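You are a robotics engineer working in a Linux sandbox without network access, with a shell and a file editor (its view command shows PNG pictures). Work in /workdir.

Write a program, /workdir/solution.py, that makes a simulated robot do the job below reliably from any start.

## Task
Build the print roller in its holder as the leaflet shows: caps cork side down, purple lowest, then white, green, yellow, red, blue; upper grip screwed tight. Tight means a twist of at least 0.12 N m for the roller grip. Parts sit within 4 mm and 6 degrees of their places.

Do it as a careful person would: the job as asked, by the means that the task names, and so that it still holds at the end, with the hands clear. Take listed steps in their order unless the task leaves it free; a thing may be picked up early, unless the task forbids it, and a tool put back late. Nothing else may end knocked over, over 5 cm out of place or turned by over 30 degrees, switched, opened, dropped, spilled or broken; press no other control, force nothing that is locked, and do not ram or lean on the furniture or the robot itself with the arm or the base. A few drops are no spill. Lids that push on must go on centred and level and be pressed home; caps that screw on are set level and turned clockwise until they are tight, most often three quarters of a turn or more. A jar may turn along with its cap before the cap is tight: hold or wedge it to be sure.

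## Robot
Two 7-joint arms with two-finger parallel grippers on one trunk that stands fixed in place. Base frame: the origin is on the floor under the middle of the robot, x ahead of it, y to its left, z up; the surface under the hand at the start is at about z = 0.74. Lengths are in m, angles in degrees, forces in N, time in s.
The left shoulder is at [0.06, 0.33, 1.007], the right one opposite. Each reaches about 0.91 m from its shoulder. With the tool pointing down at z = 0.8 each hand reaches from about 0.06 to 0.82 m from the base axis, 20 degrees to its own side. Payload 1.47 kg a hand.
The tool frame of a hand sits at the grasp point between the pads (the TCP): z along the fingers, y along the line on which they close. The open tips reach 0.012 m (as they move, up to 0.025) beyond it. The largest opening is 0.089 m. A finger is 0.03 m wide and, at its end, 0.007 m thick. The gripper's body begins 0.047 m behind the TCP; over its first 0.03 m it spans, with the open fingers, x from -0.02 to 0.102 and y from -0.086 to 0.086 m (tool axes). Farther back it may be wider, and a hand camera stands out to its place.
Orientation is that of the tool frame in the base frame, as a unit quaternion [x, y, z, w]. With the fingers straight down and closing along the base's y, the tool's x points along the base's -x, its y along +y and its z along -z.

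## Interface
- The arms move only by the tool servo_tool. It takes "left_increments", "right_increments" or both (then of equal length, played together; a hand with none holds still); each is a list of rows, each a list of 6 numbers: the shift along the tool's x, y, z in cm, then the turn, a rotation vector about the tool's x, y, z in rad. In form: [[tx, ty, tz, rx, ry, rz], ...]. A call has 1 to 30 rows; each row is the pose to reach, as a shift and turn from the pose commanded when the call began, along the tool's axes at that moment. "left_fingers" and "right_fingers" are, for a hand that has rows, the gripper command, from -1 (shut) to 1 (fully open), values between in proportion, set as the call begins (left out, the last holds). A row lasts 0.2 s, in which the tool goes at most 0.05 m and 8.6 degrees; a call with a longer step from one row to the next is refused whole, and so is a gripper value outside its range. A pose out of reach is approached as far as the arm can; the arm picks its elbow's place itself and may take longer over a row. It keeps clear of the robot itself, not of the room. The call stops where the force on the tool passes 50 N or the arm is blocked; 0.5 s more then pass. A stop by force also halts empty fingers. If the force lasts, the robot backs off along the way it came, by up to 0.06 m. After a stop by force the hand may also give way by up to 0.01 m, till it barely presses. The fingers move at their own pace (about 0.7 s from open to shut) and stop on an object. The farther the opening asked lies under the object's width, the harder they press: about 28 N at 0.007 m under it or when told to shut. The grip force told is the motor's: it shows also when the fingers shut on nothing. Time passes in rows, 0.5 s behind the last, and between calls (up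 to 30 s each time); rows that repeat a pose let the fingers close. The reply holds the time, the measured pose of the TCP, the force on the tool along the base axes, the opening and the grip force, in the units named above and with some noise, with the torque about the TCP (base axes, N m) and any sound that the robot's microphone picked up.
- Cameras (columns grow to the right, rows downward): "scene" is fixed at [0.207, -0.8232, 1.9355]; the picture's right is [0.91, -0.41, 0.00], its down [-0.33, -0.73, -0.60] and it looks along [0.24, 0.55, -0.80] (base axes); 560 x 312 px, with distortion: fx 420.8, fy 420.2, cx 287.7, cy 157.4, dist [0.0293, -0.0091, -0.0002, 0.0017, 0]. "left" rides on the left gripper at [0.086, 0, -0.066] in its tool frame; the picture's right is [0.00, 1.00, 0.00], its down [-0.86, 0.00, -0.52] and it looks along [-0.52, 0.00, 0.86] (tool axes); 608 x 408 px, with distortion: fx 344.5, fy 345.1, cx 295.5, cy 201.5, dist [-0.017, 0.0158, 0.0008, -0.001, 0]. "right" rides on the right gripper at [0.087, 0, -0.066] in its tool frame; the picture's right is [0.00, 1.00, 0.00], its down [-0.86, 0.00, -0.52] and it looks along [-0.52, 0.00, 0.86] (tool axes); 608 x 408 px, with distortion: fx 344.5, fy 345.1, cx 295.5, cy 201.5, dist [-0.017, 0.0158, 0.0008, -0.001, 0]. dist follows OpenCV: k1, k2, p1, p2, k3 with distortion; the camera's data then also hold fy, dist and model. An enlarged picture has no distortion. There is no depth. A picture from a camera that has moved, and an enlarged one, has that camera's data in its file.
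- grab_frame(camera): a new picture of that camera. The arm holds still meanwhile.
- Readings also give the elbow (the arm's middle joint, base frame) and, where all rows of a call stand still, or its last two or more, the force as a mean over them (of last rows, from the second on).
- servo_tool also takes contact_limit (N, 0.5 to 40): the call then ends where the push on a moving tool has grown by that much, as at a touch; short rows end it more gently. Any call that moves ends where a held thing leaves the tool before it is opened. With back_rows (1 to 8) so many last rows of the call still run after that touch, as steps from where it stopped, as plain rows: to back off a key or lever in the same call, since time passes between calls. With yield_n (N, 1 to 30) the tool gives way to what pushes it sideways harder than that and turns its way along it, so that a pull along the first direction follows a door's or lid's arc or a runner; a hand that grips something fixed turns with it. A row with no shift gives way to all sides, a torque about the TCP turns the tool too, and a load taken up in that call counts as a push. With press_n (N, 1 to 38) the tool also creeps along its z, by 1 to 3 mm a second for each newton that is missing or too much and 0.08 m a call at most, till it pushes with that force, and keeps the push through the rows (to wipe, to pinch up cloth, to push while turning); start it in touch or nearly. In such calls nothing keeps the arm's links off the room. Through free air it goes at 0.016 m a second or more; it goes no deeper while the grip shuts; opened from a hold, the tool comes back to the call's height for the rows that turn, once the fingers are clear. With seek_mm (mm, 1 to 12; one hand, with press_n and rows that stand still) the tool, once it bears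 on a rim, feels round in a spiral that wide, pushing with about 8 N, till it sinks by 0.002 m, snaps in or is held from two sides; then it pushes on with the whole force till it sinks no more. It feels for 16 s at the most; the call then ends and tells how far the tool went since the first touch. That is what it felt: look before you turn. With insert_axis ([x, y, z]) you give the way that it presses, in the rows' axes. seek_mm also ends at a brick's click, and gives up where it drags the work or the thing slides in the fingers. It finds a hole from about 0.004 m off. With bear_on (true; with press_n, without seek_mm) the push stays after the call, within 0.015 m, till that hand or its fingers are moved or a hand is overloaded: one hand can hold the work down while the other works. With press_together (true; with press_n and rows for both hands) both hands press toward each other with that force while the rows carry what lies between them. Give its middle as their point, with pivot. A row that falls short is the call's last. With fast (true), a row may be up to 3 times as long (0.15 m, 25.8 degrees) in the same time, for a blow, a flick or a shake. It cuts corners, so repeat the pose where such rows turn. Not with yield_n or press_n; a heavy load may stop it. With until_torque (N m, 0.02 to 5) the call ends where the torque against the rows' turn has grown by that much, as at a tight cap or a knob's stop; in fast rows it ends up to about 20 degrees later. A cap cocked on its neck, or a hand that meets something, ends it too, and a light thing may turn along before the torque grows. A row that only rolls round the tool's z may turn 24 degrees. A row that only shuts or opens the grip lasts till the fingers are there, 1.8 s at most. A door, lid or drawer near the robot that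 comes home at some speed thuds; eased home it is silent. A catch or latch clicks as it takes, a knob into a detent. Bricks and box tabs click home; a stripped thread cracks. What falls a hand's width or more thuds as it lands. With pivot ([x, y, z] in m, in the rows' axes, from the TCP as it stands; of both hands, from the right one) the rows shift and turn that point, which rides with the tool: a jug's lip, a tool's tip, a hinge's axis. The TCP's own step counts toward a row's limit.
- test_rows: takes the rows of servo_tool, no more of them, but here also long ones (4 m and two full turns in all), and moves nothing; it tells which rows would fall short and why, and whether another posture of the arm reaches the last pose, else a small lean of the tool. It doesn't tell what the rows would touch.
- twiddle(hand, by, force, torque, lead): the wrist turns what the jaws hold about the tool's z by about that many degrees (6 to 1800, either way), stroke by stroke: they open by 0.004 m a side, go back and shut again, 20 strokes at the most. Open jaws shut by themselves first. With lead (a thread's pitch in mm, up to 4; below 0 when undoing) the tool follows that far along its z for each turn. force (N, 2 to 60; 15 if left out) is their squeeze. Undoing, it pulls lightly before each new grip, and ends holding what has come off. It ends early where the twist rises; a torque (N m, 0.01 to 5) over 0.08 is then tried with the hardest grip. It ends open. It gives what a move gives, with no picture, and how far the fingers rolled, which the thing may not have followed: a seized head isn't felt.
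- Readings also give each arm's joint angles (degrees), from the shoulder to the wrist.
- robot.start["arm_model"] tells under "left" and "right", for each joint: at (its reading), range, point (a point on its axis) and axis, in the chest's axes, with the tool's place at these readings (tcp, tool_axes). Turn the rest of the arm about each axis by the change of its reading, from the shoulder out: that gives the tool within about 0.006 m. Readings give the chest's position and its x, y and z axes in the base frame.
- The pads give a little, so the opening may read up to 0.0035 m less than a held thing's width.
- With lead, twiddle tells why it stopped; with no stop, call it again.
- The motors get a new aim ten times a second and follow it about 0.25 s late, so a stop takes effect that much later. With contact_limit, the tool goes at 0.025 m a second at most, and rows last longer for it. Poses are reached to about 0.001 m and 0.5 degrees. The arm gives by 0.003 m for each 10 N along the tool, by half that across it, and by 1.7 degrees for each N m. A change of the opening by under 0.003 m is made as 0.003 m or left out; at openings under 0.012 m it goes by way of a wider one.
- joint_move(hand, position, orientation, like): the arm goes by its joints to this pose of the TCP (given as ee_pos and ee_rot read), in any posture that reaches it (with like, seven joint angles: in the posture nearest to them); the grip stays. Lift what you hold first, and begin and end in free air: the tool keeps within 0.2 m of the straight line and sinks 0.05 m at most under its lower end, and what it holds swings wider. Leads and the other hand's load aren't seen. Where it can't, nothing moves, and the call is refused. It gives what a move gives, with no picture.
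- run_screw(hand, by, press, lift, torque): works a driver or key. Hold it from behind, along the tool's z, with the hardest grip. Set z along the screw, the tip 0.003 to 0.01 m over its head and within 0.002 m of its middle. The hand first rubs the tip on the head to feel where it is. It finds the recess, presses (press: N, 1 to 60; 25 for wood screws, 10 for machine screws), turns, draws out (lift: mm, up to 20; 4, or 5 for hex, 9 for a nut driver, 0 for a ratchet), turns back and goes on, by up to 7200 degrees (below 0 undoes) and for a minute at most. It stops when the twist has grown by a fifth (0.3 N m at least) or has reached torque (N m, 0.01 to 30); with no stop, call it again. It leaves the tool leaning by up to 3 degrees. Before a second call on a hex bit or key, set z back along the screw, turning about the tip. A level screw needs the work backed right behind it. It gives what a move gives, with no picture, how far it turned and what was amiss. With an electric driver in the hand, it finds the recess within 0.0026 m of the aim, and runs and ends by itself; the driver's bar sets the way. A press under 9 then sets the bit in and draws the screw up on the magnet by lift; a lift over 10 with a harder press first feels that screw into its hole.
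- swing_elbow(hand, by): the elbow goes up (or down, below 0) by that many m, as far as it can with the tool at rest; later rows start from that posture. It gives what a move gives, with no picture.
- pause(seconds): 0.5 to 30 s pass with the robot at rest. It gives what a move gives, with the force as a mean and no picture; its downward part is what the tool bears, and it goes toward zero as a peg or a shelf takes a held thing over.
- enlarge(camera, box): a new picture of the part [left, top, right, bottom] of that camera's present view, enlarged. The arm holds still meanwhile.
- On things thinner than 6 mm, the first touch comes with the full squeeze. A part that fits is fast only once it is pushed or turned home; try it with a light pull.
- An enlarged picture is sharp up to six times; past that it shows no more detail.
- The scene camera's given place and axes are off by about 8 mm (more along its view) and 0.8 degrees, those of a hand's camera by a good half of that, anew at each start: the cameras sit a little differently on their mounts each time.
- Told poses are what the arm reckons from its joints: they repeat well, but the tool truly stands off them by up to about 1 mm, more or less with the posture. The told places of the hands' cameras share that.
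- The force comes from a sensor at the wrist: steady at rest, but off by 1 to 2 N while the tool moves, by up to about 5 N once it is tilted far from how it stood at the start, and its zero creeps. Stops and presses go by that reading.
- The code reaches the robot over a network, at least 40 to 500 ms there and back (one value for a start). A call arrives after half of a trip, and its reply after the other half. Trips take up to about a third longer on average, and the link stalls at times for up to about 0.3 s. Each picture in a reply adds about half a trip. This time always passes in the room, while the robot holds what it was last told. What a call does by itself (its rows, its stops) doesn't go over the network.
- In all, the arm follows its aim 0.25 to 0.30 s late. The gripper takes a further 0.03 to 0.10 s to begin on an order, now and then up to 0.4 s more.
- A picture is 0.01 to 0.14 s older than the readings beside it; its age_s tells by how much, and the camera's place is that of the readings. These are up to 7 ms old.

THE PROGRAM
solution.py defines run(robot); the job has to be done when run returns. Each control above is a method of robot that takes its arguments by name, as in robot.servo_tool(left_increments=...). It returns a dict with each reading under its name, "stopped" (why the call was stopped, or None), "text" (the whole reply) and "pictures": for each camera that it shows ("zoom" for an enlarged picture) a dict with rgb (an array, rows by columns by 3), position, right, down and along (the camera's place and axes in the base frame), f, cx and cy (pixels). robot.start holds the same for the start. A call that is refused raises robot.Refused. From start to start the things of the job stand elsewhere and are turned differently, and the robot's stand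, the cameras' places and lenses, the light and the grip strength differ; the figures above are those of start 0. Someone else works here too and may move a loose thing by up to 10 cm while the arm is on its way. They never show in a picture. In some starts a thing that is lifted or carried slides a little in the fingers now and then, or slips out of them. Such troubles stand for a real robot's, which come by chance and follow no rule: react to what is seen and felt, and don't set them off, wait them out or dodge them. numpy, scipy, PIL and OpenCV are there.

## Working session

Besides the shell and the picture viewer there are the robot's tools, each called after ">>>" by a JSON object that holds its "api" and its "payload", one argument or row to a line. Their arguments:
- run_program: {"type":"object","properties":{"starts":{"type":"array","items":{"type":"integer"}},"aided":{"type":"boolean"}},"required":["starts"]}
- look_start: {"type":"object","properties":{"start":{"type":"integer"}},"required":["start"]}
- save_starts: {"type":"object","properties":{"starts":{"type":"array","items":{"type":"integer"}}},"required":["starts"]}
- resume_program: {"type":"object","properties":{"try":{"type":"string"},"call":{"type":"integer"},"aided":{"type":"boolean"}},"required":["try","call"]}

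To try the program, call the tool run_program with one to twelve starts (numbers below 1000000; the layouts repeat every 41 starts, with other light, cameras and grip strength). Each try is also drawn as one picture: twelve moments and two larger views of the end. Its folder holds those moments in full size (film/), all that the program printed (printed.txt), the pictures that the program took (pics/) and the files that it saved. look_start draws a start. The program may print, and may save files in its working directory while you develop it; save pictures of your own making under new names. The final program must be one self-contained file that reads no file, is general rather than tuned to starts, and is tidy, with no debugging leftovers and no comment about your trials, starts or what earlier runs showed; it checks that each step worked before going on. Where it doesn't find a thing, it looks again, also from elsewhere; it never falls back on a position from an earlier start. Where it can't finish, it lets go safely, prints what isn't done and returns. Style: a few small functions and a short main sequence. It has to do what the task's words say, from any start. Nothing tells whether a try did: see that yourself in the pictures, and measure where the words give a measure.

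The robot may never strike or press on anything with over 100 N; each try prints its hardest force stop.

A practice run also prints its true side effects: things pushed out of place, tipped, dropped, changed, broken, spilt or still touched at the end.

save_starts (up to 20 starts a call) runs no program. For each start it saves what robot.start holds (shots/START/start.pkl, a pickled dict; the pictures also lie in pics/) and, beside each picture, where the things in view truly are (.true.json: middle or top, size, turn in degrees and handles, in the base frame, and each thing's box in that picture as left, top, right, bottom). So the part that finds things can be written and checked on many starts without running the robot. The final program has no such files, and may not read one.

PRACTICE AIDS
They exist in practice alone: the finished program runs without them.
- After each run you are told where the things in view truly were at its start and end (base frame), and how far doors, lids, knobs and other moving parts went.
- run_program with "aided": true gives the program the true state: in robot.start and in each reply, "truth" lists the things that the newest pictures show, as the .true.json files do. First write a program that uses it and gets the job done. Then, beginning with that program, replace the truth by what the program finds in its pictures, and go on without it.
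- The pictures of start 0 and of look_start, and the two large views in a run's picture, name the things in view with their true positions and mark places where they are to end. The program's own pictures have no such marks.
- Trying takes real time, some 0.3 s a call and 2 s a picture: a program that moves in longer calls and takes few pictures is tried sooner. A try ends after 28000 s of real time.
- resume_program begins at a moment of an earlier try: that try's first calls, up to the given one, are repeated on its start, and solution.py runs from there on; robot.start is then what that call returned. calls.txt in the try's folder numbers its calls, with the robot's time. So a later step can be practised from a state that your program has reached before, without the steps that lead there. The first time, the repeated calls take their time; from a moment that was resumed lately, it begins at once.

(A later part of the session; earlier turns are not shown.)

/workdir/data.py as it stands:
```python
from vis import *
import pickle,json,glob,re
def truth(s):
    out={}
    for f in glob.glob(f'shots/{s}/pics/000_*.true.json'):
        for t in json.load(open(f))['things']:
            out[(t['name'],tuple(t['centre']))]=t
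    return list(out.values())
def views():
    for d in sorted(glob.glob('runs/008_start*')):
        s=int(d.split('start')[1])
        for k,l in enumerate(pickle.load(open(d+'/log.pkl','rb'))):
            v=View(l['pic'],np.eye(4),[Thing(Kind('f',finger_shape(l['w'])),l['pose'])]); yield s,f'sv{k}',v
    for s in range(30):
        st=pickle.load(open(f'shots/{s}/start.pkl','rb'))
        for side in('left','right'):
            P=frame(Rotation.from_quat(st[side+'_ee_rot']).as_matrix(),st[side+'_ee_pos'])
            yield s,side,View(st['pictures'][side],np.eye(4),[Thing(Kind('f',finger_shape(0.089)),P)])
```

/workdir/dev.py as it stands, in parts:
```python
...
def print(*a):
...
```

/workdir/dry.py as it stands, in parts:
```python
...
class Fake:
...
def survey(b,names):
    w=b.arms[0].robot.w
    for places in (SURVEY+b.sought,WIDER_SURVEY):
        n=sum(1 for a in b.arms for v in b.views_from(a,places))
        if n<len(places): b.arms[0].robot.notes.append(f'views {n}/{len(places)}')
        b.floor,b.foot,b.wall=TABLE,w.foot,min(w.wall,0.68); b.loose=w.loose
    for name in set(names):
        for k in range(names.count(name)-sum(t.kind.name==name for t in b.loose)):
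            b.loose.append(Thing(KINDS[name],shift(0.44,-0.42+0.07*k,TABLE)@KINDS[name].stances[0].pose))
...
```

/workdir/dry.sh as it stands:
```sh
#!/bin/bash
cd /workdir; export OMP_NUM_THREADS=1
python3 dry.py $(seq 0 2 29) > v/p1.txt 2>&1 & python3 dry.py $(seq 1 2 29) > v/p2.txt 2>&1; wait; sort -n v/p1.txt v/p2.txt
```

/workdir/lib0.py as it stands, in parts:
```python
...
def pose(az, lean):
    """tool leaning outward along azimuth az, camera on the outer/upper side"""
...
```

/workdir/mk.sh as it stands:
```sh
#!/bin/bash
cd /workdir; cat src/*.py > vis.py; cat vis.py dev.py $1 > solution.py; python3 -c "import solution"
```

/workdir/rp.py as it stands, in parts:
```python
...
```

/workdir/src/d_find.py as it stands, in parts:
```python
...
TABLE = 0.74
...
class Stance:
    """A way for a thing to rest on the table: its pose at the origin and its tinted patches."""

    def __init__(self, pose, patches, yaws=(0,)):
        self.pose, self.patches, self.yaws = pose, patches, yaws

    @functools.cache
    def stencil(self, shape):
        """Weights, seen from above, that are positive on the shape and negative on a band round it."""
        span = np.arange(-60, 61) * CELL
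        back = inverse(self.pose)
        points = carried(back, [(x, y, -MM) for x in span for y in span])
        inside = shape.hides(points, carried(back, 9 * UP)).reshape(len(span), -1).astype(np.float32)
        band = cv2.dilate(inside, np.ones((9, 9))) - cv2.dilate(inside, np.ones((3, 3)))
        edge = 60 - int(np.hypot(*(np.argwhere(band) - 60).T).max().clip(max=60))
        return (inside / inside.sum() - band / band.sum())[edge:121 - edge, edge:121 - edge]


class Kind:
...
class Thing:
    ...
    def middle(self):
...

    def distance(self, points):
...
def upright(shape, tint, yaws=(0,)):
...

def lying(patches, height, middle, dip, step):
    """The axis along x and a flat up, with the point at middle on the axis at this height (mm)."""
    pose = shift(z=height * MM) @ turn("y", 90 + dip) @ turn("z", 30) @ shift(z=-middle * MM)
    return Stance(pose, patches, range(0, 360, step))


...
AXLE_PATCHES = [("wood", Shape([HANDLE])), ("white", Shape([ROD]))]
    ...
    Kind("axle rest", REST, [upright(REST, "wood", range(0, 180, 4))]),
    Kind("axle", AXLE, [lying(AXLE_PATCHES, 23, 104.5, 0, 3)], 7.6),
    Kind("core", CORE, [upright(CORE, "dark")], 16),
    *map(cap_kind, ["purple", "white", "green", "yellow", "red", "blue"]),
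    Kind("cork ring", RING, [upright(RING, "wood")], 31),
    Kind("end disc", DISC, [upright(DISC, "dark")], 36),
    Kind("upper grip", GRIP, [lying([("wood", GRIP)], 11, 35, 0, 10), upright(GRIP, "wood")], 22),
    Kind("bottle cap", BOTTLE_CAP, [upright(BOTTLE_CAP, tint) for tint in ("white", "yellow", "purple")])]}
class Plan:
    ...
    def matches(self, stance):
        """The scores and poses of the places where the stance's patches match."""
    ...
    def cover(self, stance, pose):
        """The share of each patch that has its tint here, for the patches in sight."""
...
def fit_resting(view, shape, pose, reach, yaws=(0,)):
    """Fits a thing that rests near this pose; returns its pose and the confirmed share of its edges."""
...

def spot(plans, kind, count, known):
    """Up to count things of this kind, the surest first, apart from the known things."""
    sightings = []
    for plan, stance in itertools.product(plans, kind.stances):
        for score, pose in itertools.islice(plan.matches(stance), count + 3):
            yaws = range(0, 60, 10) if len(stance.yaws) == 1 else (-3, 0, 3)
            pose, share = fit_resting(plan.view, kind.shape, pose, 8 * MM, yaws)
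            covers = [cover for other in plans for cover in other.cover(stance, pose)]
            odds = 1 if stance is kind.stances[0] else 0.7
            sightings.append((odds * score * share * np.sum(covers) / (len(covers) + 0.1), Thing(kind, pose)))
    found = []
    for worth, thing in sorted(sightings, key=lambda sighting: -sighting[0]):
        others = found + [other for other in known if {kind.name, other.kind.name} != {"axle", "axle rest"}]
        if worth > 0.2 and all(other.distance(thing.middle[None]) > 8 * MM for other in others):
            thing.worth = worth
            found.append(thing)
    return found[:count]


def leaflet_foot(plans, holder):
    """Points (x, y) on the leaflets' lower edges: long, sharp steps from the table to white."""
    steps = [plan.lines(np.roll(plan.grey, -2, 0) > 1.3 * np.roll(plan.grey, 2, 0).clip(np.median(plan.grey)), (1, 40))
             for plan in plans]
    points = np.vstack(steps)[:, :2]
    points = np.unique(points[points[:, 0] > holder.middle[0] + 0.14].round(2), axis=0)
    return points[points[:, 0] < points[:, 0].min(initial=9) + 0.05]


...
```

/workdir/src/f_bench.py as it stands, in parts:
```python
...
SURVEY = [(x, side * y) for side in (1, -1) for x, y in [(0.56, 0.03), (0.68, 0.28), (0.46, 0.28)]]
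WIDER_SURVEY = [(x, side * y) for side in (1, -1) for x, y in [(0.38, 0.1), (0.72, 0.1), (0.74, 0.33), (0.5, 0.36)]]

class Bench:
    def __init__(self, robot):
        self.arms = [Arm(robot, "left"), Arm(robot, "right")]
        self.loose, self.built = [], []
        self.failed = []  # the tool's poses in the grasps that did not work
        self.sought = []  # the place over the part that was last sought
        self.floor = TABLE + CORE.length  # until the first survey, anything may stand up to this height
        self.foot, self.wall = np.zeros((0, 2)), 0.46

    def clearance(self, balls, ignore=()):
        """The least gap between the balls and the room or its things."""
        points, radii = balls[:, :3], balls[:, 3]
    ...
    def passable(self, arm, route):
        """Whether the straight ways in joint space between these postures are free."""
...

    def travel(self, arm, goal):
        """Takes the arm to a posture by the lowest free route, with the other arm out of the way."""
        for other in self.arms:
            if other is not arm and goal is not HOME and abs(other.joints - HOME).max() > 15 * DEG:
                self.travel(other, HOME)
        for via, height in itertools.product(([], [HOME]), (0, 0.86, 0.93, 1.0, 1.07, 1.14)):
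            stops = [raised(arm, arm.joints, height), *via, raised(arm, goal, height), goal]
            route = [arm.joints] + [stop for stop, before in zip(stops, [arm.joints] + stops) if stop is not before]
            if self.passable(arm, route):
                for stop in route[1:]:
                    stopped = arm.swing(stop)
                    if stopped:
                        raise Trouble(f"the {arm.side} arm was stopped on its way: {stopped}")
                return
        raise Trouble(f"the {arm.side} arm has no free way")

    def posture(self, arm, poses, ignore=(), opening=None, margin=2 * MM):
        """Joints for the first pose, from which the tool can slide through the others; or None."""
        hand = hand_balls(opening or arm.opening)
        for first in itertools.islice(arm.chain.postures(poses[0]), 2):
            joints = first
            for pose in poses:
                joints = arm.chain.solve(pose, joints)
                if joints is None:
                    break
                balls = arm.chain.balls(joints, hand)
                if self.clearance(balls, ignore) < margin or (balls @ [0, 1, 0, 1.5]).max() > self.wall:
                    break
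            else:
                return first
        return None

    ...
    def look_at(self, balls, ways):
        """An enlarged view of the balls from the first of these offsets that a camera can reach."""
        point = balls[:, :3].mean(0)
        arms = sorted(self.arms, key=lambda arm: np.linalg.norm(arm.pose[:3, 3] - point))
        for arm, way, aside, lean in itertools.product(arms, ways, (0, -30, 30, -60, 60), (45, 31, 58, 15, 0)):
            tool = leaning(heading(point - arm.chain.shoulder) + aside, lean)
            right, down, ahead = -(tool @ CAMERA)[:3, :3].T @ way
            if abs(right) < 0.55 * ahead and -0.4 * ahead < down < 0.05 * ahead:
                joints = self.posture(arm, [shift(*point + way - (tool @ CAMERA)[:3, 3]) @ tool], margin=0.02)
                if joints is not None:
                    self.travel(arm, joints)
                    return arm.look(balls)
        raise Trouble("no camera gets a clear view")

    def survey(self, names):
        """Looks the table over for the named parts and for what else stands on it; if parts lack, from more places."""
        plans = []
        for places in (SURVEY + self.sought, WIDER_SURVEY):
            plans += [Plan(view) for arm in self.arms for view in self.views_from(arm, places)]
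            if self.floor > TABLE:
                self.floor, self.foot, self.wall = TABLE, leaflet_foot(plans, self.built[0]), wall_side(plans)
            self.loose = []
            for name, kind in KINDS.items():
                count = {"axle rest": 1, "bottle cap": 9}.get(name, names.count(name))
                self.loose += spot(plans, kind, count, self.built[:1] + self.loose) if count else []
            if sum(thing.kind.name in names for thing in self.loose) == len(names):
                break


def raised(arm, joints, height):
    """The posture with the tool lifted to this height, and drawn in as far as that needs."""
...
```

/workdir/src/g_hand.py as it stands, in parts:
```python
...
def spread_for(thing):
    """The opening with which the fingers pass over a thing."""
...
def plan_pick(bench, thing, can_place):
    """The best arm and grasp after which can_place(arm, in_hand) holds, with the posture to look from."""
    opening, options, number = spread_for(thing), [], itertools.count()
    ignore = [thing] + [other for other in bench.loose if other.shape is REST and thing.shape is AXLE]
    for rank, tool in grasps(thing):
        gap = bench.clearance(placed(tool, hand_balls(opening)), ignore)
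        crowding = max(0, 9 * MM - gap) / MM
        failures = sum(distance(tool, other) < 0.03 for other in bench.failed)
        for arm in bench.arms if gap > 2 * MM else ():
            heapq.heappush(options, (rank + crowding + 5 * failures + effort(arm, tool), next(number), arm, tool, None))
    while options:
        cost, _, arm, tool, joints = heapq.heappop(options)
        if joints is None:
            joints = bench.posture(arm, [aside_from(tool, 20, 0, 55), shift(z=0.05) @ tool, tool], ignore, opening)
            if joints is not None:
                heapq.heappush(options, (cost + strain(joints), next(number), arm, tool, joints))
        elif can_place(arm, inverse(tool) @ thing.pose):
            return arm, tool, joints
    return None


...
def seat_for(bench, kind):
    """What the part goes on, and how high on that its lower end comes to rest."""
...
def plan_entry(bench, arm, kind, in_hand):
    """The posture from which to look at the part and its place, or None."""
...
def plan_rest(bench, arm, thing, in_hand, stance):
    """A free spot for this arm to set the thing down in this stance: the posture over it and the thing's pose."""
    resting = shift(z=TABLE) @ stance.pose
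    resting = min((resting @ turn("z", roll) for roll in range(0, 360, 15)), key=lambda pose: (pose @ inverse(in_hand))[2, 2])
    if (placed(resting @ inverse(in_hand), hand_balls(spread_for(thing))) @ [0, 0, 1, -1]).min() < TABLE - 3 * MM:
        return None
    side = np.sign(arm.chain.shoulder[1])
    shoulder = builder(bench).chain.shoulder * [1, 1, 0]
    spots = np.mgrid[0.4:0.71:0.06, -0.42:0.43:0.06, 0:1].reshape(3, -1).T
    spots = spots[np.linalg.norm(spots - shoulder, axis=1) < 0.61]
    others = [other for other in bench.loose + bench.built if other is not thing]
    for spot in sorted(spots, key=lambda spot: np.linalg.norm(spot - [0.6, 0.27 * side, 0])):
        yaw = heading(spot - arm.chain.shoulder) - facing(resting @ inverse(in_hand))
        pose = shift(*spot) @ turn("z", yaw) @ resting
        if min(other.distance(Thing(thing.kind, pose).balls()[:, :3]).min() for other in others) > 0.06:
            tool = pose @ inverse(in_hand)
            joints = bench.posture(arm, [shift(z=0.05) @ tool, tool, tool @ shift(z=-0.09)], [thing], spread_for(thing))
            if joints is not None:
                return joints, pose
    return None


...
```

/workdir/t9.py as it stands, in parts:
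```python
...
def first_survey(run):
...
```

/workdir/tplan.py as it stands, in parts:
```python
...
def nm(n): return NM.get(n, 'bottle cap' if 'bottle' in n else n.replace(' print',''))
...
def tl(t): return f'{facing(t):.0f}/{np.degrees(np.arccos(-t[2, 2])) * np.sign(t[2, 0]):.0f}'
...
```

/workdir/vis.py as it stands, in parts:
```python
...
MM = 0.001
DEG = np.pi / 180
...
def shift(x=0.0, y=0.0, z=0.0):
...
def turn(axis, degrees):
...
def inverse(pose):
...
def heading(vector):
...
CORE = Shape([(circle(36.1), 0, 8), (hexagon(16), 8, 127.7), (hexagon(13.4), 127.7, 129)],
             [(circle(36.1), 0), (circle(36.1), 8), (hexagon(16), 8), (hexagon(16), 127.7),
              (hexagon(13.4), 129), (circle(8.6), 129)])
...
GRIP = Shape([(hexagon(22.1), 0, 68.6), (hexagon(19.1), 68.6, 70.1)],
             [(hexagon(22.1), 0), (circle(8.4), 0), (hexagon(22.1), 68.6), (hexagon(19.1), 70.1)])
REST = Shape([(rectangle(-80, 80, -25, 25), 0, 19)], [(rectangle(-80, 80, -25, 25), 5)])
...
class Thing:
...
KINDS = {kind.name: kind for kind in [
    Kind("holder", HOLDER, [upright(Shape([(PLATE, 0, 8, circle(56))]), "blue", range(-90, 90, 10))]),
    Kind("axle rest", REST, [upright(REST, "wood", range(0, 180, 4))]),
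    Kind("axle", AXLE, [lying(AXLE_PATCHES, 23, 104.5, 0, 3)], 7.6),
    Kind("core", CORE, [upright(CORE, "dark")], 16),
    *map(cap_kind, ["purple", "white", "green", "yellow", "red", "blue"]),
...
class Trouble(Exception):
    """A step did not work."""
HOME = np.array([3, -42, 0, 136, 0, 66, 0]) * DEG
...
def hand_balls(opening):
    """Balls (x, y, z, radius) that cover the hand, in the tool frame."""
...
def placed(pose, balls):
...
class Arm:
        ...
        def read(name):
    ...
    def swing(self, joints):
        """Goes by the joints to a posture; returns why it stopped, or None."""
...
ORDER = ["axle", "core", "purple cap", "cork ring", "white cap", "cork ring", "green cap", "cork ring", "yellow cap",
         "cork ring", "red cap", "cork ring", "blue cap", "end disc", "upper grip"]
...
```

View /workdir/v/a.png

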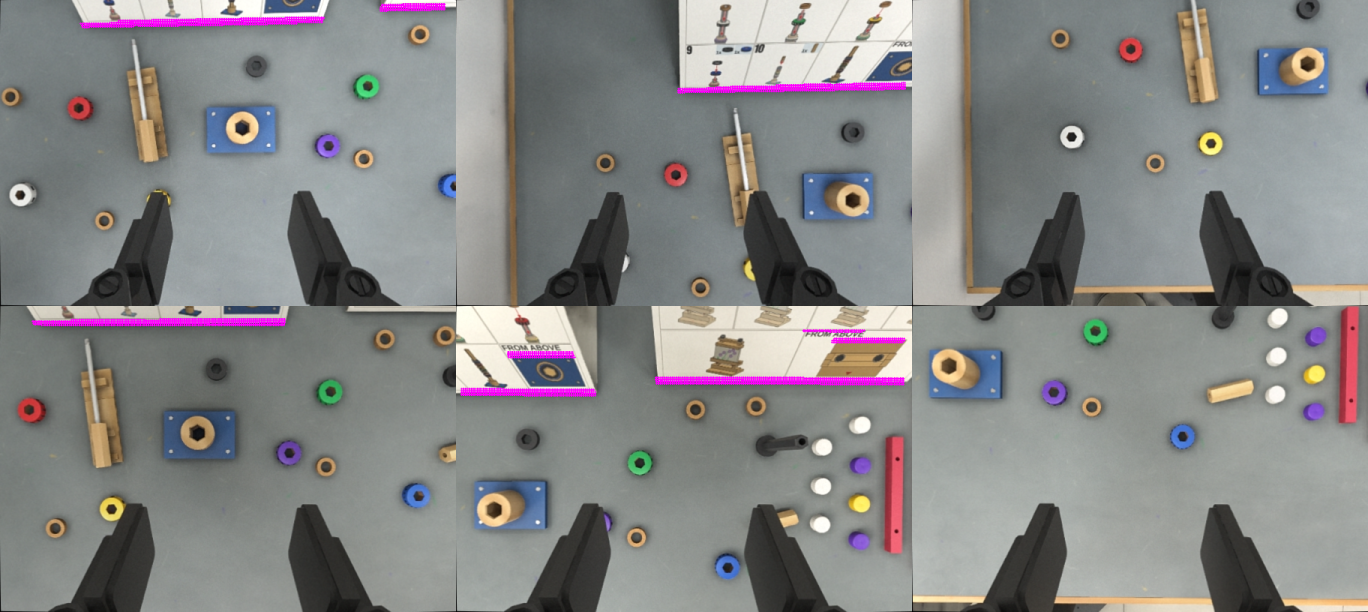

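```bash
cd /workdir && python3 - <<'EOF'
def sub(f,a,b):
    s=open(f).read(); assert s.count(a)==1,(f,a,s.count(a)); open(f,'w').write(s.replace(a,b))
F='src/f_bench.py'
s=open(F).read(); a=s.index('    def travel('); b=s.index('    def posture(')
s=s[:a]+'''    def route(self, arm, goal):
        """The postures on the arm's lowest free way to the goal, or None."""
        for via, height in itertools.product(([], [HOME]), (0, 0.86, 0.93, 1.0, 1.07, 1.14)):
            stops = [raised(arm, arm.joints, height), *via, raised(arm, goal, height), goal]
            stops = [stop for stop, before in zip(stops, [arm.joints] + stops) if stop is not before]
            if self.passable(arm, [arm.joints] + stops):
                return stops
        return None

    def travel(self, arm, goal):
        """Takes the arm to a posture, with the other arm out of the way."""
        for other in self.arms:
            if other is not arm and goal is not HOME and abs(other.joints - HOME).max() > 15 * DEG:
                self.travel(other, HOME)
        stops = self.route(arm, goal)
        if stops is None:
            raise Trouble(f"the {arm.side} arm has no free way")
        for stop in stops:
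            stopped = arm.swing(stop)
            if stopped:
                raise Trouble(f"the {arm.side} arm was stopped on its way: {stopped}")

'''+s[b:]
open(F,'w').write(s)
sub(F,'''margin=0.02)
                if joints is not None:''','''margin=0.02)
                if joints is not None and self.route(arm, joints):''')
sub('src/g_hand.py',"elif can_place(arm, inverse(tool) @ thing.pose):","elif can_place(arm, inverse(tool) @ thing.pose) and bench.route(arm, joints):")
EOF
./mk.sh; cat > t8.py <<'EOF'
from dry import *
from tplan import tl
for n in map(int,sys.argv[1:]):
  for flip in (0,1):
    r=Fake(n); b=r.w
    for name in ORDER[:-1]:
        ths=[t for t in b.loose if t.kind.name==name]; kind=KINDS[name]
        base,h=seat_for(b,kind); b.built.append(Thing(kind,base.pose@shift(z=h)))
        if ths: b.loose.remove(ths[0])
    ths=[t for t in b.loose if t.kind.name=='upper grip']
    if not ths: continue
    th=ths[0]; kind=th.kind
    if flip: th.pose=th.pose@shift(z=GRIP.length) @ turn("x", 180)
    out=f'{n} {b.built[0].pose[:2,3]*1000} {th.middle*1000} axis {heading(th.pose[:3,2]):.0f}: '; ok=False
    for _ in range(4):
        way=plan_pick(b,th,lambda arm,ih:plan_entry(b,arm,kind,ih) is not None)
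        if way: ok=True; break
        for stance in sorted(kind.stances, key=lambda stance: -stance.pose[2, 2]):
            way = plan_pick(b, th, lambda arm, in_hand: plan_rest(b, arm, th, in_hand, stance))
            if way:
                ih=inverse(way[1])@th.pose
                q,th.pose=plan_rest(b,way[0],th,ih,stance); out+=f'{way[0].side[0]} {tl(way[1])} -> {th.middle*1000} axis {heading(th.pose[:3,2]):.0f}; '; break
        else: out+='none; '
    if not ok or out.count('->')>2: print(out,ok,flush=True)
EOF
export OMP_NUM_THREADS=1; (timeout 550 python3 t8.py 66 $(seq 110 2 330) > v/p1.txt 2>&1 & timeout 550 python3 t8.py $(seq 111 2 330) > v/p2.txt 2>&1; wait); cat v/p1.txt v/p2.txt
```

```text
322 [638.   5.] [ 795. -258.  751.] axis 93: none; none; none; none;  False
322 [638.   5.] [ 795. -258.  751.] axis -87: none; none; none; none;  False
```

```bash
cd /workdir && python3 - <<'EOF'
def sub(f,a,b):
    s=open(f).read(); assert s.count(a)==1,(f,a,s.count(a)); open(f,'w').write(s.replace(a,b))
D='src/d_find.py'
sub(D,'''    """A way for a thing to rest on the table: its pose at the origin and its tinted patches."""

    def __init__(self, pose, patches, yaws=(0,)):
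        self.pose, self.patches, self.yaws = pose, patches, yaws
''','''    """A way for a thing to rest: its pose at the origin, its tinted patches, and what it lies on."""

    def __init__(self, pose, patches, yaws=(0,), on=()):
        self.pose, self.patches, self.yaws, self.on = pose, patches, yaws, list(on)
''')
sub(D,"def lying(patches, height, middle, dip, step):","def lying(patches, height, middle, dip, step, on=()):")
sub(D,"range(0, 360, step))","range(0, 360, step), on)")
sub(D,"[lying(AXLE_PATCHES, 23, 104.5, 0, 3)], 7.6)","[lying(AXLE_PATCHES, 23, 104.5, 0, 3, [REST]), lying(AXLE_PATCHES, 9.1, 104.5, 3.1, 3)], 7.6)")
sub(D,'[upright(CORE, "dark")], 16)','[upright(CORE, "dark"), lying([("dark", CORE)], 13.3, 64.5, 4.7, 5)], 16)')
s=open(D).read(); a=s.index('def spot('); b=s.index('def leaflet_foot')
s=s[:a]+'''def spot(plans, kind, count, known):
    """Up to count things of this kind, the surest first, apart from the known things."""
    def beneath(thing, others):
        return [other.shape for other in others if other.distance(thing.middle[None]) < 8 * MM]

    sightings, found = [], []
    for plan, stance in itertools.product(plans, kind.stances):
        for score, pose in itertools.islice(plan.matches(stance), count + 3):
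            yaws = range(0, 60, 10) if len(stance.yaws) == 1 else (-3, 0, 3)
            pose, share = fit_resting(plan.view, kind.shape, pose, 8 * MM, yaws)
            covers = [cover for other in plans for cover in other.cover(stance, pose)]
            worth = score * share * np.sum(covers) / (len(covers) + 0.1) * (1 if stance is kind.stances[0] else 0.7)
            if worth > 0.2 and beneath(Thing(kind, pose), known) == stance.on:
                sightings.append((worth, Thing(kind, pose)))
    for worth, thing in sorted(sightings, key=lambda sighting: -sighting[0]):
        if not beneath(thing, found):
            thing.worth = worth
            found.append(thing)
    return found[:count]


'''+s[b:]
open(D,'w').write(s)
G='src/g_hand.py'
sub(G,'''    resting = shift(z=TABLE) @ stance.pose
''','''    resting = shift(z=TABLE) @ stance.pose
''')
sub(G,'''    if (placed(resting @ inverse(in_hand), hand_balls(spread_for(thing))) @ [0, 0, 1, -1]).min() < TABLE - 3 * MM:''',
'''    lowest = (placed(resting @ inverse(in_hand), hand_balls(spread_for(thing))) @ [0, 0, 1, -1]).min()
    if stance.on or lowest < TABLE - 3 * MM:''')
sub('dry.py',"b.loose=w.loose","b.loose=w.loose=[t for t in w.loose if t.middle[2]<0.81]")
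EOF
./mk.sh; cat > t11.py <<'EOF'
# survey offline on the recorded first surveys, against the truth
from t9 import *
from data import truth
from tplan import nm
import time
ALL=ORDER
for run in sorted(sum([glob.glob(f'runs/{a}*') for a in sys.argv[1:]],[])):
    try: plans,h=first_survey(run)
    except Exception: continue
    T=truth(int(run.split('start')[1])%41); loose=[]; t0=time.time()
    for name,kind in KINDS.items():
        count={"axle rest":1,"bottle cap":0}.get(name,ALL.count(name))
        loose+=spot(plans,kind,count,[h]+loose) if count else []
    out=[]
    for t in loose:
        d=min([np.linalg.norm(t.middle-x['centre']) for x in T if nm(x['name'])==t.kind.name],default=0)
        out.append(f'{t.kind.name[:3]}{t.worth*100:.0f}'+(f'!!{d*1000:.0f}' if d>0.006 else ''))
    print(run[5:],len(loose),' '.join(out),round(time.time()-t0),flush=True)
EOF
export OMP_NUM_THREADS=1; (python3 t11.py 022_start0 022_start1 022_start3 022_start4 022_start5 > v/p1.txt & python3 t11.py 022_start6 022_start7 022_start8 025 > v/p2.txt; wait); cat v/p1.txt v/p2.txt; ./dry.sh | grep -v "\[\] \[\] OK"
```

```text
022_start0 16 axl63 axl58 cor68 pur85 whi67 gre88 yel65 red95 blu82 cor96 cor91 cor84 cor79 cor67 end76 upp53 25
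022_start1 16 axl72 axl66 cor65 pur82 whi86 gre84 yel67 red85 blu80 cor98 cor93 cor87 cor82 cor80 end66 upp63 25
022_start3 16 axl52 axl50 cor68 pur80 whi79 gre71 yel73 red90 blu91 cor91 cor84 cor82 cor80 cor73 end55 upp90 28
022_start4 16 axl62 axl61 cor82 pur81 whi68 gre87 yel89 red81 blu85 cor95 cor95 cor94 cor84 cor82 end75 upp75 27
022_start5 16 axl65 axl51 cor77 pur81 whi69 gre81 yel69 red88 blu69 cor94 cor90 cor88 cor81 cor75 end66 upp86 25
022_start6 16 axl61 axl69 cor59 pur76 whi76 gre82 yel69 red88 blu76 cor95 cor91 cor78 cor77 cor77 end68 upp80 26
022_start7 15 axl74 axl48 cor74 pur56 whi74 gre82 yel57 red80 blu77 cor91 cor90 cor81 cor80 cor24!!149 end65 27
022_start8 16 axl69 axl48 cor73 pur83 whi93 gre81 yel54 red63 blu86 cor94 cor93 cor91 cor89 cor79 end62 upp84 29
025_start7 16 axl71 axl47 cor78 pur65 whi83 gre80 yel65 red85 blu81 cor93 cor92 cor92 cor85 cor81 end66 upp65 60
025_start8 16 axl67 axl50 cor74 pur86 whi90 gre79 yel54 red61 blu81 cor96 cor93 cor92 cor91 cor81 end65 upp93 28
14 302 5 ['views 7/8'] [] OK
```

```bash
cd /workdir && grep -m2 "Bench.survey" runs/022_start7/printed.txt | cut -c1-600; python3 - <<'EOF'
def sub(f,a,b):
    s=open(f).read(); assert s.count(a)==1,(f,a,s.count(a)); open(f,'w').write(s.replace(a,b))
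D='/workdir/src/d_find.py'
s=open(D).read()
g=[l for l in s.split('\n') if 'Kind("upper grip"' in l][0]+'\n'
s=s.replace(g,'').replace('    *map(cap_kind',g+'    *map(cap_kind'); open(D,'w').write(s)
sub(D,'''def spot(plans, kind, count, known):
    """Up to count things of this kind, the surest first, apart from the known things."""''','''def spot(plans, kind, count, known, least=0.2):
    """Up to count things of this kind that match at least so well, the surest first, apart from the known things."""''')
sub(D,"if worth > 0.2 and","if worth > least and")
F='/workdir/src/f_bench.py'
sub(F,"for places in (SURVEY + self.sought, WIDER_SURVEY):","for places, least in ((SURVEY + self.sought, 0.4), (WIDER_SURVEY, 0.2)):")
sub(F,'''                count = {"axle rest": 1, "bottle cap": 9}.get(name, names.count(name))
                self.loose += spot(plans, kind, count, self.built[:1] + self.loose) if count else []
''','''                if name in names:
                    self.loose += spot(plans, kind, names.count(name), self.built[:1] + self.loose, least)
                elif name in OTHER_THINGS:
                    self.loose += spot(plans, kind, OTHER_THINGS[name], self.built[:1] + self.loose)
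''')
sub(F,"\n\n\nclass Bench:",'\nOTHER_THINGS = {"axle rest": 1, "bottle cap": 9}\n\n\nclass Bench:')
EOF
./mk.sh; python3 t11.py 022_start7; python3 t9.py runs/022_start7
```

```text
Bench.survey [37-51] t=79 cpu=19.3 axle r(0.610,0.091|0.74) axle(0.630,0.082|0.48) core(0.708,-0.091|0.74) purple(0.612,-0.414|0.56) white (0.447,0.357|0.74) green (0.525,-0.297|0.82) yellow(0.867,0.258|0.57) red ca(0.710,0.191|0.80) blue c(0.621,-0.213|0.77) cork r(0.710,0.298|0.91) cork r(0.677,-0.030|0.90) cork r(0.487,0.077|0.81) cork r(0.529,-0.162|0.80) cork r(0.623,-0.279|0.24) end di(0.493,0.262|0.65) upper (0.666,0.051|0.24) foot [ 740. -240.] [750. 270.] wall 0.520
Bench.survey [155-169] t=290 cpu=11.9 axle r(0.611,0.090|0.90) white (0.447,0.357|0.70) green (0.525,-0.297|0.80) yellow(0.868,0.258|0.61) red ca(0.710,0.193|0.78) blue c(0.621,-0.213|0.82) cork r(0.710,0.298|0.90) cork r(0.487,0.077|0.82) cork r(0.528,-0.163|0.78) cork r(0.622,-0.279|0.23) end di(0.494,0.262|0.62) upper (0.634,-0.309|0.26) foot [ 740. -240.] [750. 270.] wall 0.520
022_start7 16 axl74 axl48 cor74 upp68 pur56 whi74 gre82 yel57 red80 blu77 cor91 cor90 cor81 cor80 cor21!!416 end65 27
```

View /workdir/v/a.png

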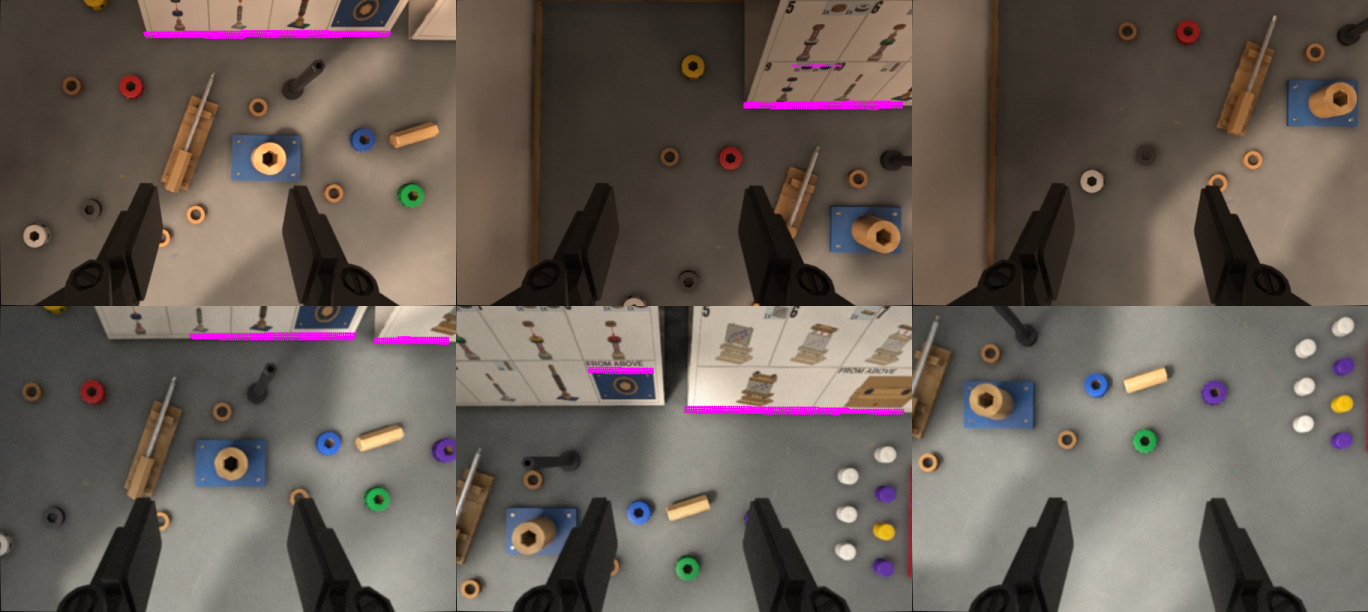

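```bash
cd /workdir && ./mk.sh && python3 dry.py 7 10
```

```text
7 307 8 [] [] OK
10 324 11 [] [] OK
```

>>> {"api": "run_program", "payload": {
  "starts": [7,9,10,11,12,13,14,15]
}}

```text
start 7: the program ran to its end; ended at 895 s after 464 calls; force stops 0; side effects: none; picture: runs/026_start7/film.png
truly, at the start (base frame, m): roller axle middle [0.632, 0.083, 0.763], turned 161.0 degrees; roller core middle [0.71, -0.091, 0.804], turned -116.0 degrees; violet print cap middle [0.612, -0.415, 0.746], turned 113.0 degrees; cork ring middle [0.677, -0.03, 0.744], turned 105.0 degrees; white print cap middle [0.448, 0.355, 0.746], turned -155.0 degrees; cork ring middle [0.447, 0.136, 0.744], turned 163.0 degrees; green print cap middle [0.528, -0.297, 0.746], turned -127.0 degrees; cork ring middle [0.529, -0.163, 0.744], turned 92.0 degrees; yellow print cap middle [0.868, 0.259, 0.746], turned -143.0 degrees; cork ring middle [0.711, 0.297, 0.744], turned 14.0 degrees; red print cap middle [0.71, 0.192, 0.746], turned 85.0 degrees; cork ring middle [0.489, 0.076, 0.744], turned 166.0 degrees; blue print cap middle [0.623, -0.212, 0.746], turned -165.0 degrees; end disc middle [0.494, 0.262, 0.744], turned 175.0 degrees; roller grip middle [0.632, -0.296, 0.751], turned 108.0 degrees; axle rest middle [0.613, 0.089, 0.749], turned -109.0 degrees
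truly, at the end (base frame, m): roller axle middle [0.589, -0.045, 0.853], turned -34.0 degrees; roller core middle [0.589, -0.045, 0.882], turned -152.0 degrees; violet print cap middle [0.589, -0.045, 0.832], turned 148.0 degrees; white print cap middle [0.589, -0.045, 0.852], turned 148.0 degrees; cork ring middle [0.588, -0.045, 0.901], turned 163.0 degrees; green print cap middle [0.589, -0.044, 0.871], turned -93.0 degrees; yellow print cap middle [0.588, -0.045, 0.891], turned 148.0 degrees; cork ring middle [0.589, -0.044, 0.921], turned -28.0 degrees; red print cap middle [0.588, -0.044, 0.911], turned 88.0 degrees; cork ring middle [0.589, -0.045, 0.881], turned 154.0 degrees; blue print cap middle [0.589, -0.044, 0.931], turned -153.0 degrees; end disc middle [0.588, -0.044, 0.941], turned 148.0 degrees; roller grip middle [0.589, -0.045, 0.982], turned 167.0 degrees
[222] Setback: the cork ring is not in the fingers.
[462] The roller is built and its upper grip is tight.

start 9: the program ran to its end; ended at 972 s after 526 calls; force stops 0; side effects: none; picture: runs/026_start9/film.png
truly, at the start (base frame, m): roller axle middle [0.597, 0.149, 0.763], turned -169.0 degrees; roller core middle [0.448, -0.096, 0.804], turned 4.0 degrees; violet print cap middle [0.576, -0.326, 0.746], turned 122.0 degrees; cork ring middle [0.518, 0.061, 0.744], turned 130.0 degrees; white print cap middle [0.405, 0.024, 0.746], turned -41.0 degrees; cork ring middle [0.556, 0.28, 0.744], turned -55.0 degrees; green print cap middle [0.615, -0.419, 0.746], turned -138.0 degrees; cork ring middle [0.728, -0.298, 0.744], turned -108.0 degrees; yellow print cap middle [0.423, 0.234, 0.746], turned 172.0 degrees; cork ring middle [0.696, 0.334,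 0.744], turned 70.0 degrees; red print cap middle [0.699, -0.088, 0.746], turned -23.0 degrees; cork ring middle [0.747, -0.436, 0.744], turned -122.0 degrees; blue print cap middle [0.691, 0.039, 0.746], turned 67.0 degrees; end disc middle [0.786, 0.245, 0.744], turned -77.0 degrees; roller grip middle [0.69, -0.206, 0.751], turned 37.0 degrees; violet bottle cap middle [0.531, -0.634, 0.746], turned -21.0 degrees
truly, at the end (base frame, m): roller axle middle [0.589, -0.045, 0.853], turned -34.0 degrees; roller core middle [0.589, -0.044, 0.882], turned -34.0 degrees; violet print cap middle [0.589, -0.044, 0.832], turned 146.0 degrees; cork ring middle [0.589, -0.044, 0.842], turned 132.0 degrees; white print cap middle [0.589, -0.044, 0.852], turned -35.0 degrees; green print cap middle [0.589, -0.044, 0.871], turned -94.0 degrees; yellow print cap middle [0.589, -0.044, 0.891], turned 146.0 degrees; cork ring middle [0.589, -0.044, 0.901], turned 38.0 degrees; red print cap middle [0.589, -0.044, 0.911], turned -34.0 degrees; cork ring middle [0.589, -0.044, 0.921], turned -76.0 degrees; blue print cap middle [0.589, -0.044, 0.931], turned 86.0 degrees; end disc middle [0.589, -0.044, 0.941], turned -34.0 degrees; roller grip middle [0.589, -0.045, 0.982], turned 167.0 degrees; axle rest middle [0.578, 0.145, 0.749], turned -79.0 degrees
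[229] Setback: the yellow cap is not in the fingers.
[452] Setback: the upper grip does not go on.
[525] The roller is built and its upper grip is tight.

start 10: the program ran to its end; ended at 834 s after 443 calls; force stops 0; side effects: none; picture: runs/026_start10/film.png
truly, at the start (base frame, m): roller axle middle [0.624, 0.205, 0.763], turned -180.0 degrees; roller core middle [0.442, 0.119, 0.804], turned 113.0 degrees; violet print cap middle [0.634, -0.156, 0.746], turned -17.0 degrees; cork ring middle [0.607, -0.26, 0.744], turned 126.0 degrees; white print cap middle [0.532, 0.405, 0.746], turned 25.0 degrees; cork ring middle [0.684, 0.095, 0.744], turned -164.0 degrees; green print cap middle [0.526, -0.068, 0.746], turned 146.0 degrees; cork ring middle [0.631, -0.058, 0.744], turned 87.0 degrees; yellow print cap middle [0.364, 0.234, 0.746], turned -87.0 degrees; cork ring middle [0.858, 0.338, 0.744], turned -104.0 degrees; red print cap middle [0.63, 0.401, 0.746], turned 44.0 degrees; cork ring middle [0.726, -0.171, 0.744], turned 49.0 degrees; blue print cap middle [0.672, 0.03, 0.746], turned -44.0 degrees; end disc middle [0.585, 0.305, 0.744], turned 23.0 degrees; roller grip middle [0.748, 0.015, 0.751], turned 1.0 degrees; axle rest middle [0.604, 0.205, 0.749], turned -90.0 degrees
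truly, at the end (base frame, m): roller axle middle [0.589, 0.055, 0.853], turned 26.0 degrees; roller core middle [0.589, 0.055, 0.882], turned 148.0 degrees; violet print cap middle [0.589, 0.055, 0.832], turned 29.0 degrees; white print cap middle [0.59, 0.055, 0.852], turned -34.0 degrees; cork ring middle [0.589, 0.055, 0.842], turned -88.0 degrees; green print cap middle [0.589, 0.056, 0.871], turned 147.0 degrees; cork ring middle [0.59, 0.056, 0.862], turned 93.0 degrees; yellow print cap middle [0.59, 0.055, 0.891], turned -93.0 degrees; red print cap middle [0.59, 0.055, 0.911], turned 26.0 degrees; blue print cap middle [0.59, 0.055, 0.931], turned -154.0 degrees; end disc middle [0.59, 0.056, 0.941], turned -32.0 degrees; roller grip middle [0.589, 0.055, 0.982], turned -174.0 degrees; white bottle cap middle [0.559, -0.469, 0.746], turned 77.0 degrees; axle rest middle [0.604, 0.205, 0.749], turned -90.0 degrees; violet bottle cap middle [0.531, -0.534, 0.746], turned -21.0 degrees; white bottle cap middle [0.623, -0.47, 0.746], turned -132.0 degrees
[437] The roller is built and its upper grip is tight.

start 11: the program ran to its end; ended at 835 s after 455 calls; force stops 0; side effects: none; picture: runs/026_start11/film.png
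truly, at the start (base frame, m): roller axle middle [0.516, 0.205, 0.763], turned -144.0 degrees; roller core middle [0.713, -0.046, 0.804], turned 112.0 degrees; violet print cap middle [0.67, -0.18, 0.746], turned 40.0 degrees; cork ring middle [0.519, -0.218, 0.744], turned -163.0 degrees; white print cap middle [0.786, 0.467, 0.746], turned 2.0 degrees; cork ring middle [0.724, 0.153, 0.744], turned 14.0 degrees; green print cap middle [0.462, 0.02, 0.746], turned -139.0 degrees; cork ring middle [0.543, -0.341, 0.744], turned 145.0 degrees; yellow print cap middle [0.386, 0.327, 0.746], turned 59.0 degrees; cork ring middle [0.677, 0.02, 0.744], turned 106.0 degrees; red print cap middle [0.833, 0.36, 0.746], turned 89.0 degrees; cork ring middle [0.521, -0.109, 0.744], turned -168.0 degrees; blue print cap middle [0.657, -0.385, 0.746], turned 84.0 degrees; end disc middle [0.499, 0.422, 0.744], turned 7.0 degrees; roller grip middle [0.747, 0.068, 0.751], turned -7.0 degrees; white bottle cap middle [0.623, -0.47, 0.746], turned -132.0 degrees
truly, at the end (base frame, m): roller axle middle [0.589, 0.055, 0.853], turned -34.0 degrees; roller core middle [0.589, 0.056, 0.882], turned 146.0 degrees; violet print cap middle [0.589, 0.055, 0.832], turned 86.0 degrees; white print cap middle [0.589, 0.055, 0.852], turned -34.0 degrees; cork ring middle [0.589, 0.055, 0.862], turned 0.0 degrees; green print cap middle [0.589, 0.056, 0.871], turned -154.0 degrees; yellow print cap middle [0.589, 0.055, 0.891], turned 25.0 degrees; cork ring middle [0.589, 0.055, 0.842], turned 82.0 degrees; red print cap middle [0.589, 0.055, 0.911], turned 84.0 degrees; cork ring middle [0.589, 0.055, 0.881], turned -164.0 degrees; blue print cap middle [0.589, 0.055, 0.931],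 turned 146.0 degrees; end disc middle [0.589, 0.056, 0.941], turned -34.0 degrees; roller grip middle [0.589, 0.055, 0.982], turned 126.0 degrees; axle rest middle [0.5, 0.193, 0.749], turned -54.0 degrees; white bottle cap middle [0.559, -0.469, 0.746], turned 77.0 degrees; violet bottle cap middle [0.531, -0.534, 0.746], turned -21.0 degrees
[215] Setback: the right arm was stopped on its way: stopped in row 20 (right hand): the arm was blocked (hand on the other arm); the commanded pose is now the measured one.
[454] The roller is built and its upper grip is tight.

start 12: the program ran to its end; ended at 2038 s after 886 calls; force stops 0; side effects: none; picture: runs/026_start12/film.png
truly, at the start (base frame, m): roller axle middle [0.62, 0.226, 0.763], turned -177.0 degrees; roller core middle [0.725, -0.004, 0.804], turned 74.0 degrees; violet print cap middle [0.567, -0.091, 0.746], turned -12.0 degrees; cork ring middle [0.526, -0.21, 0.744], turned -36.0 degrees; white print cap middle [0.504, 0.295, 0.746], turned 78.0 degrees; cork ring middle [0.411, 0.053, 0.744], turned 63.0 degrees; green print cap middle [0.655, -0.087, 0.746], turned 78.0 degrees; cork ring middle [0.629, -0.337, 0.744], turned -26.0 degrees; yellow print cap middle [0.429, 0.255, 0.746], turned 1.0 degrees; cork ring middle [0.738, 0.387, 0.744], turned -114.0 degrees; red print cap middle [0.483, 0.019, 0.746], turned -24.0 degrees; cork ring middle [0.741, -0.357, 0.744], turned 114.0 degrees; blue print cap middle [0.679, 0.076, 0.746], turned -67.0 degrees; end disc middle [0.726, 0.142, 0.744], turned 81.0 degrees; roller grip middle [0.543, -0.368, 0.751], turned -101.0 degrees; axle rest middle [0.601, 0.225, 0.749], turned -87.0 degrees
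truly, at the end (base frame, m): roller axle middle [0.589, 0.055, 0.853], turned -34.0 degrees; roller core middle [0.589, 0.055, 0.882], turned 88.0 degrees; violet print cap middle [0.589, 0.056, 0.832], turned -32.0 degrees; cork ring middle [0.589, 0.055, 0.862], turned -23.0 degrees; white print cap middle [0.588, 0.055, 0.852], turned 30.0 degrees; cork ring middle [0.588, 0.055, 0.842], turned 60.0 degrees; green print cap middle [0.589, 0.055, 0.871], turned 89.0 degrees; yellow print cap middle [0.589, 0.055, 0.891], turned -31.0 degrees; cork ring middle [0.589, 0.055, 0.881], turned -134.0 degrees; red print cap middle [0.588, 0.055, 0.911], turned -31.0 degrees; blue print cap middle [0.588, 0.055, 0.931], turned 28.0 degrees; end disc middle [0.588, 0.055, 0.941], turned 88.0 degrees; roller grip middle [0.589, 0.055, 0.982], turned -111.0 degrees; white bottle cap middle [0.559, -0.469, 0.746], turned 77.0 degrees; axle rest middle [0.601, 0.225, 0.749], turned -87.0 degrees; violet bottle cap middle [0.531, -0.534, 0.746], turned -21.0 degrees
[425] Setback: the upper grip does not go on.
[521] Setback: the upper grip does not go on.
[601] Setback: the upper grip does not go on.
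[693] Setback: the upper grip does not go on.
[783] Setback: the upper grip does not go on.
[880] The roller is built and its upper grip is tight.

start 13: the program ran to its end; ended at 966 s after 473 calls; force stops 0; side effects: none; picture: runs/026_start13/film.png
truly, at the start (base frame, m): roller axle middle [0.62, 0.099, 0.763], turned 175.0 degrees; roller core middle [0.72, -0.099, 0.804], turned -175.0 degrees; violet print cap middle [0.595, -0.329, 0.746], turned 153.0 degrees; cork ring middle [0.494, -0.032, 0.744], turned 14.0 degrees; white print cap middle [0.652, 0.282, 0.746], turned 134.0 degrees; cork ring middle [0.492, 0.196, 0.744], turned 92.0 degrees; green print cap middle [0.506, -0.139, 0.746], turned 107.0 degrees; cork ring middle [0.536, -0.258, 0.744], turned 71.0 degrees; yellow print cap middle [0.376, 0.168, 0.746], turned -134.0 degrees; cork ring middle [0.626, 0.032, 0.744], turned 34.0 degrees; red print cap middle [0.699, -0.013, 0.746], turned 71.0 degrees; cork ring middle [0.59, -0.167, 0.744], turned -47.0 degrees; blue print cap middle [0.68, -0.162, 0.746], turned 117.0 degrees; end disc middle [0.711, 0.205, 0.744], turned 11.0 degrees; roller grip middle [0.501, -0.398, 0.751], turned 172.0 degrees; axle rest middle [0.601, 0.101, 0.749], turned -95.0 degrees
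truly, at the end (base frame, m): roller axle middle [0.589, -0.045, 0.853], turned -34.0 degrees; roller core middle [0.589, -0.045, 0.882], turned 147.0 degrees; violet print cap middle [0.589, -0.045, 0.832], turned -153.0 degrees; cork ring middle [0.588, -0.044, 0.862], turned 1.0 degrees; white print cap middle [0.589, -0.044, 0.852], turned 86.0 degrees; cork ring middle [0.588, -0.045, 0.921], turned 58.0 degrees; green print cap middle [0.589, -0.044, 0.871], turned 86.0 degrees; yellow print cap middle [0.589, -0.044, 0.891], turned -153.0 degrees; cork ring middle [0.589, -0.044, 0.842], turned 115.0 degrees; red print cap middle [0.589, -0.044, 0.911], turned 87.0 degrees; cork ring middle [0.589, -0.044, 0.881], turned -30.0 degrees; blue print cap middle [0.589, -0.044, 0.931], turned 148.0 degrees; end disc middle [0.589, -0.044, 0.941], turned -31.0 degrees; roller grip middle [0.589, -0.045, 0.982], turned 167.0 degrees
[123] Setback: the purple cap is not in the fingers.
[468] The roller is built and its upper grip is tight.

start 14: the program ran to its end; ended at 1781 s after 860 calls; force stops 0; side effects: none; picture: runs/026_start14/film.png
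truly, at the start (base frame, m): roller axle middle [0.622, 0.042, 0.763], turned -175.0 degrees; roller core middle [0.556, -0.388, 0.804], turned -69.0 degrees; violet print cap middle [0.722, -0.141, 0.746], turned -148.0 degrees; cork ring middle [0.729, -0.224, 0.744], turned -80.0 degrees; white print cap middle [0.457, 0.076, 0.746], turned -55.0 degrees; cork ring middle [0.72, 0.292, 0.744], turned 53.0 degrees; green print cap middle [0.654, -0.25, 0.746], turned -105.0 degrees; cork ring middle [0.625, -0.355, 0.744], turned 89.0 degrees; yellow print cap middle [0.621, 0.137, 0.746], turned -161.0 degrees; cork ring middle [0.472, -0.076, 0.744], turned -168.0 degrees; red print cap middle [0.771, 0.228, 0.746], turned 75.0 degrees; cork ring middle [0.537, -0.521, 0.744], turned -74.0 degrees; blue print cap middle [0.688, -0.059, 0.746], turned 36.0 degrees; end disc middle [0.556, 0.297, 0.744], turned -170.0 degrees; roller grip middle [0.69, -0.509, 0.751], turned -175.0 degrees; axle rest middle [0.602, 0.041, 0.749], turned -85.0 degrees
truly, at the end (base frame, m): roller axle middle [0.589, -0.095, 0.853], turned -31.0 degrees; roller core middle [0.589, -0.095, 0.882], turned -91.0 degrees; violet print cap middle [0.589, -0.095, 0.832], turned -151.0 degrees; white print cap middle [0.589, -0.095, 0.852], turned -92.0 degrees; green print cap middle [0.589, -0.095, 0.871], turned -91.0 degrees; yellow print cap middle [0.589, -0.095, 0.891], turned 148.0 degrees; red print cap middle [0.589, -0.095, 0.911], turned 29.0 degrees; blue print cap middle [0.589, -0.095, 0.931], turned 29.0 degrees; end disc middle [0.589, -0.095, 0.941], turned 149.0 degrees; roller grip middle [0.618, 0.016, 0.757], turned 44.0 degrees
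[392] Setback: the upper grip does not go on.
[468] Setback: the upper grip is not in its place.
[509] Setback: the upper grip is not where it was.
[549] Setback: the upper grip is not where it was.
[589] Setback: the upper grip is not where it was.
[629] Setback: the upper grip is not where it was.
[652] Setback: the upper grip is not where it was.
[692] Setback: the upper grip is not where it was.
[732] Setback: the upper grip is not where it was.
[772] Setback: the upper grip is not where it was.
[812] Setback: the upper grip is not where it was.
[853] Setback: the upper grip is not where it was.
[859] Not done: putting the upper grip on, tightening the upper grip.

start 15: the program ran to its end; ended at 894 s after 428 calls; force stops 0; side effects: none; picture: runs/026_start15/film.png
truly, at the start (base frame, m): roller axle middle [0.616, 0.217, 0.763], turned -180.0 degrees; roller core middle [0.626, -0.192, 0.804], turned 117.0 degrees; violet print cap middle [0.728, -0.232, 0.746], turned -152.0 degrees; cork ring middle [0.651, -0.072, 0.744], turned 5.0 degrees; white print cap middle [0.52, 0.323, 0.746], turned -148.0 degrees; cork ring middle [0.433, -0.011, 0.744], turned -147.0 degrees; green print cap middle [0.737, -0.303, 0.746], turned -167.0 degrees; cork ring middle [0.497, -0.112, 0.744], turned -45.0 degrees; yellow print cap middle [0.796, 0.482, 0.746], turned 113.0 degrees; cork ring middle [0.674, 0.148, 0.744], turned 73.0 degrees; red print cap middle [0.817, 0.352, 0.746], turned 161.0 degrees; cork ring middle [0.498, 0.143, 0.744], turned -140.0 degrees; blue print cap middle [0.512, -0.039, 0.746], turned 129.0 degrees; end disc middle [0.643, 0.315, 0.744], turned -3.0 degrees; roller grip middle [0.733, -0.123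, 0.751], turned -22.0 degrees; axle rest middle [0.597, 0.217, 0.749], turned -90.0 degrees
truly, at the end (base frame, m): roller axle middle [0.589, 0.055, 0.853], turned -34.0 degrees; roller core middle [0.589, 0.055, 0.882], turned 144.0 degrees; violet print cap middle [0.589, 0.055, 0.832], turned -152.0 degrees; cork ring middle [0.588, 0.055, 0.881], turned -3.0 degrees; white print cap middle [0.588, 0.055, 0.852], turned -155.0 degrees; cork ring middle [0.588, 0.055, 0.901], turned -140.0 degrees; green print cap middle [0.589, 0.055, 0.871], turned -156.0 degrees; cork ring middle [0.588, 0.056, 0.921], turned -38.0 degrees; yellow print cap middle [0.588, 0.055, 0.891], turned 84.0 degrees; cork ring middle [0.589, 0.055, 0.862], turned 47.0 degrees; red print cap middle [0.588, 0.055, 0.911], turned 144.0 degrees; cork ring middle [0.588, 0.055, 0.842], turned -165.0 degrees; blue print cap middle [0.588, 0.055, 0.931], turned 144.0 degrees; end disc middle [0.588, 0.055, 0.941], turned -36.0 degrees; roller grip middle [0.589, 0.055, 0.982], turned 91.0 degrees; white bottle cap middle [0.559, -0.469, 0.746], turned 77.0 degrees
[422] The roller is built and its upper grip is tight.
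```

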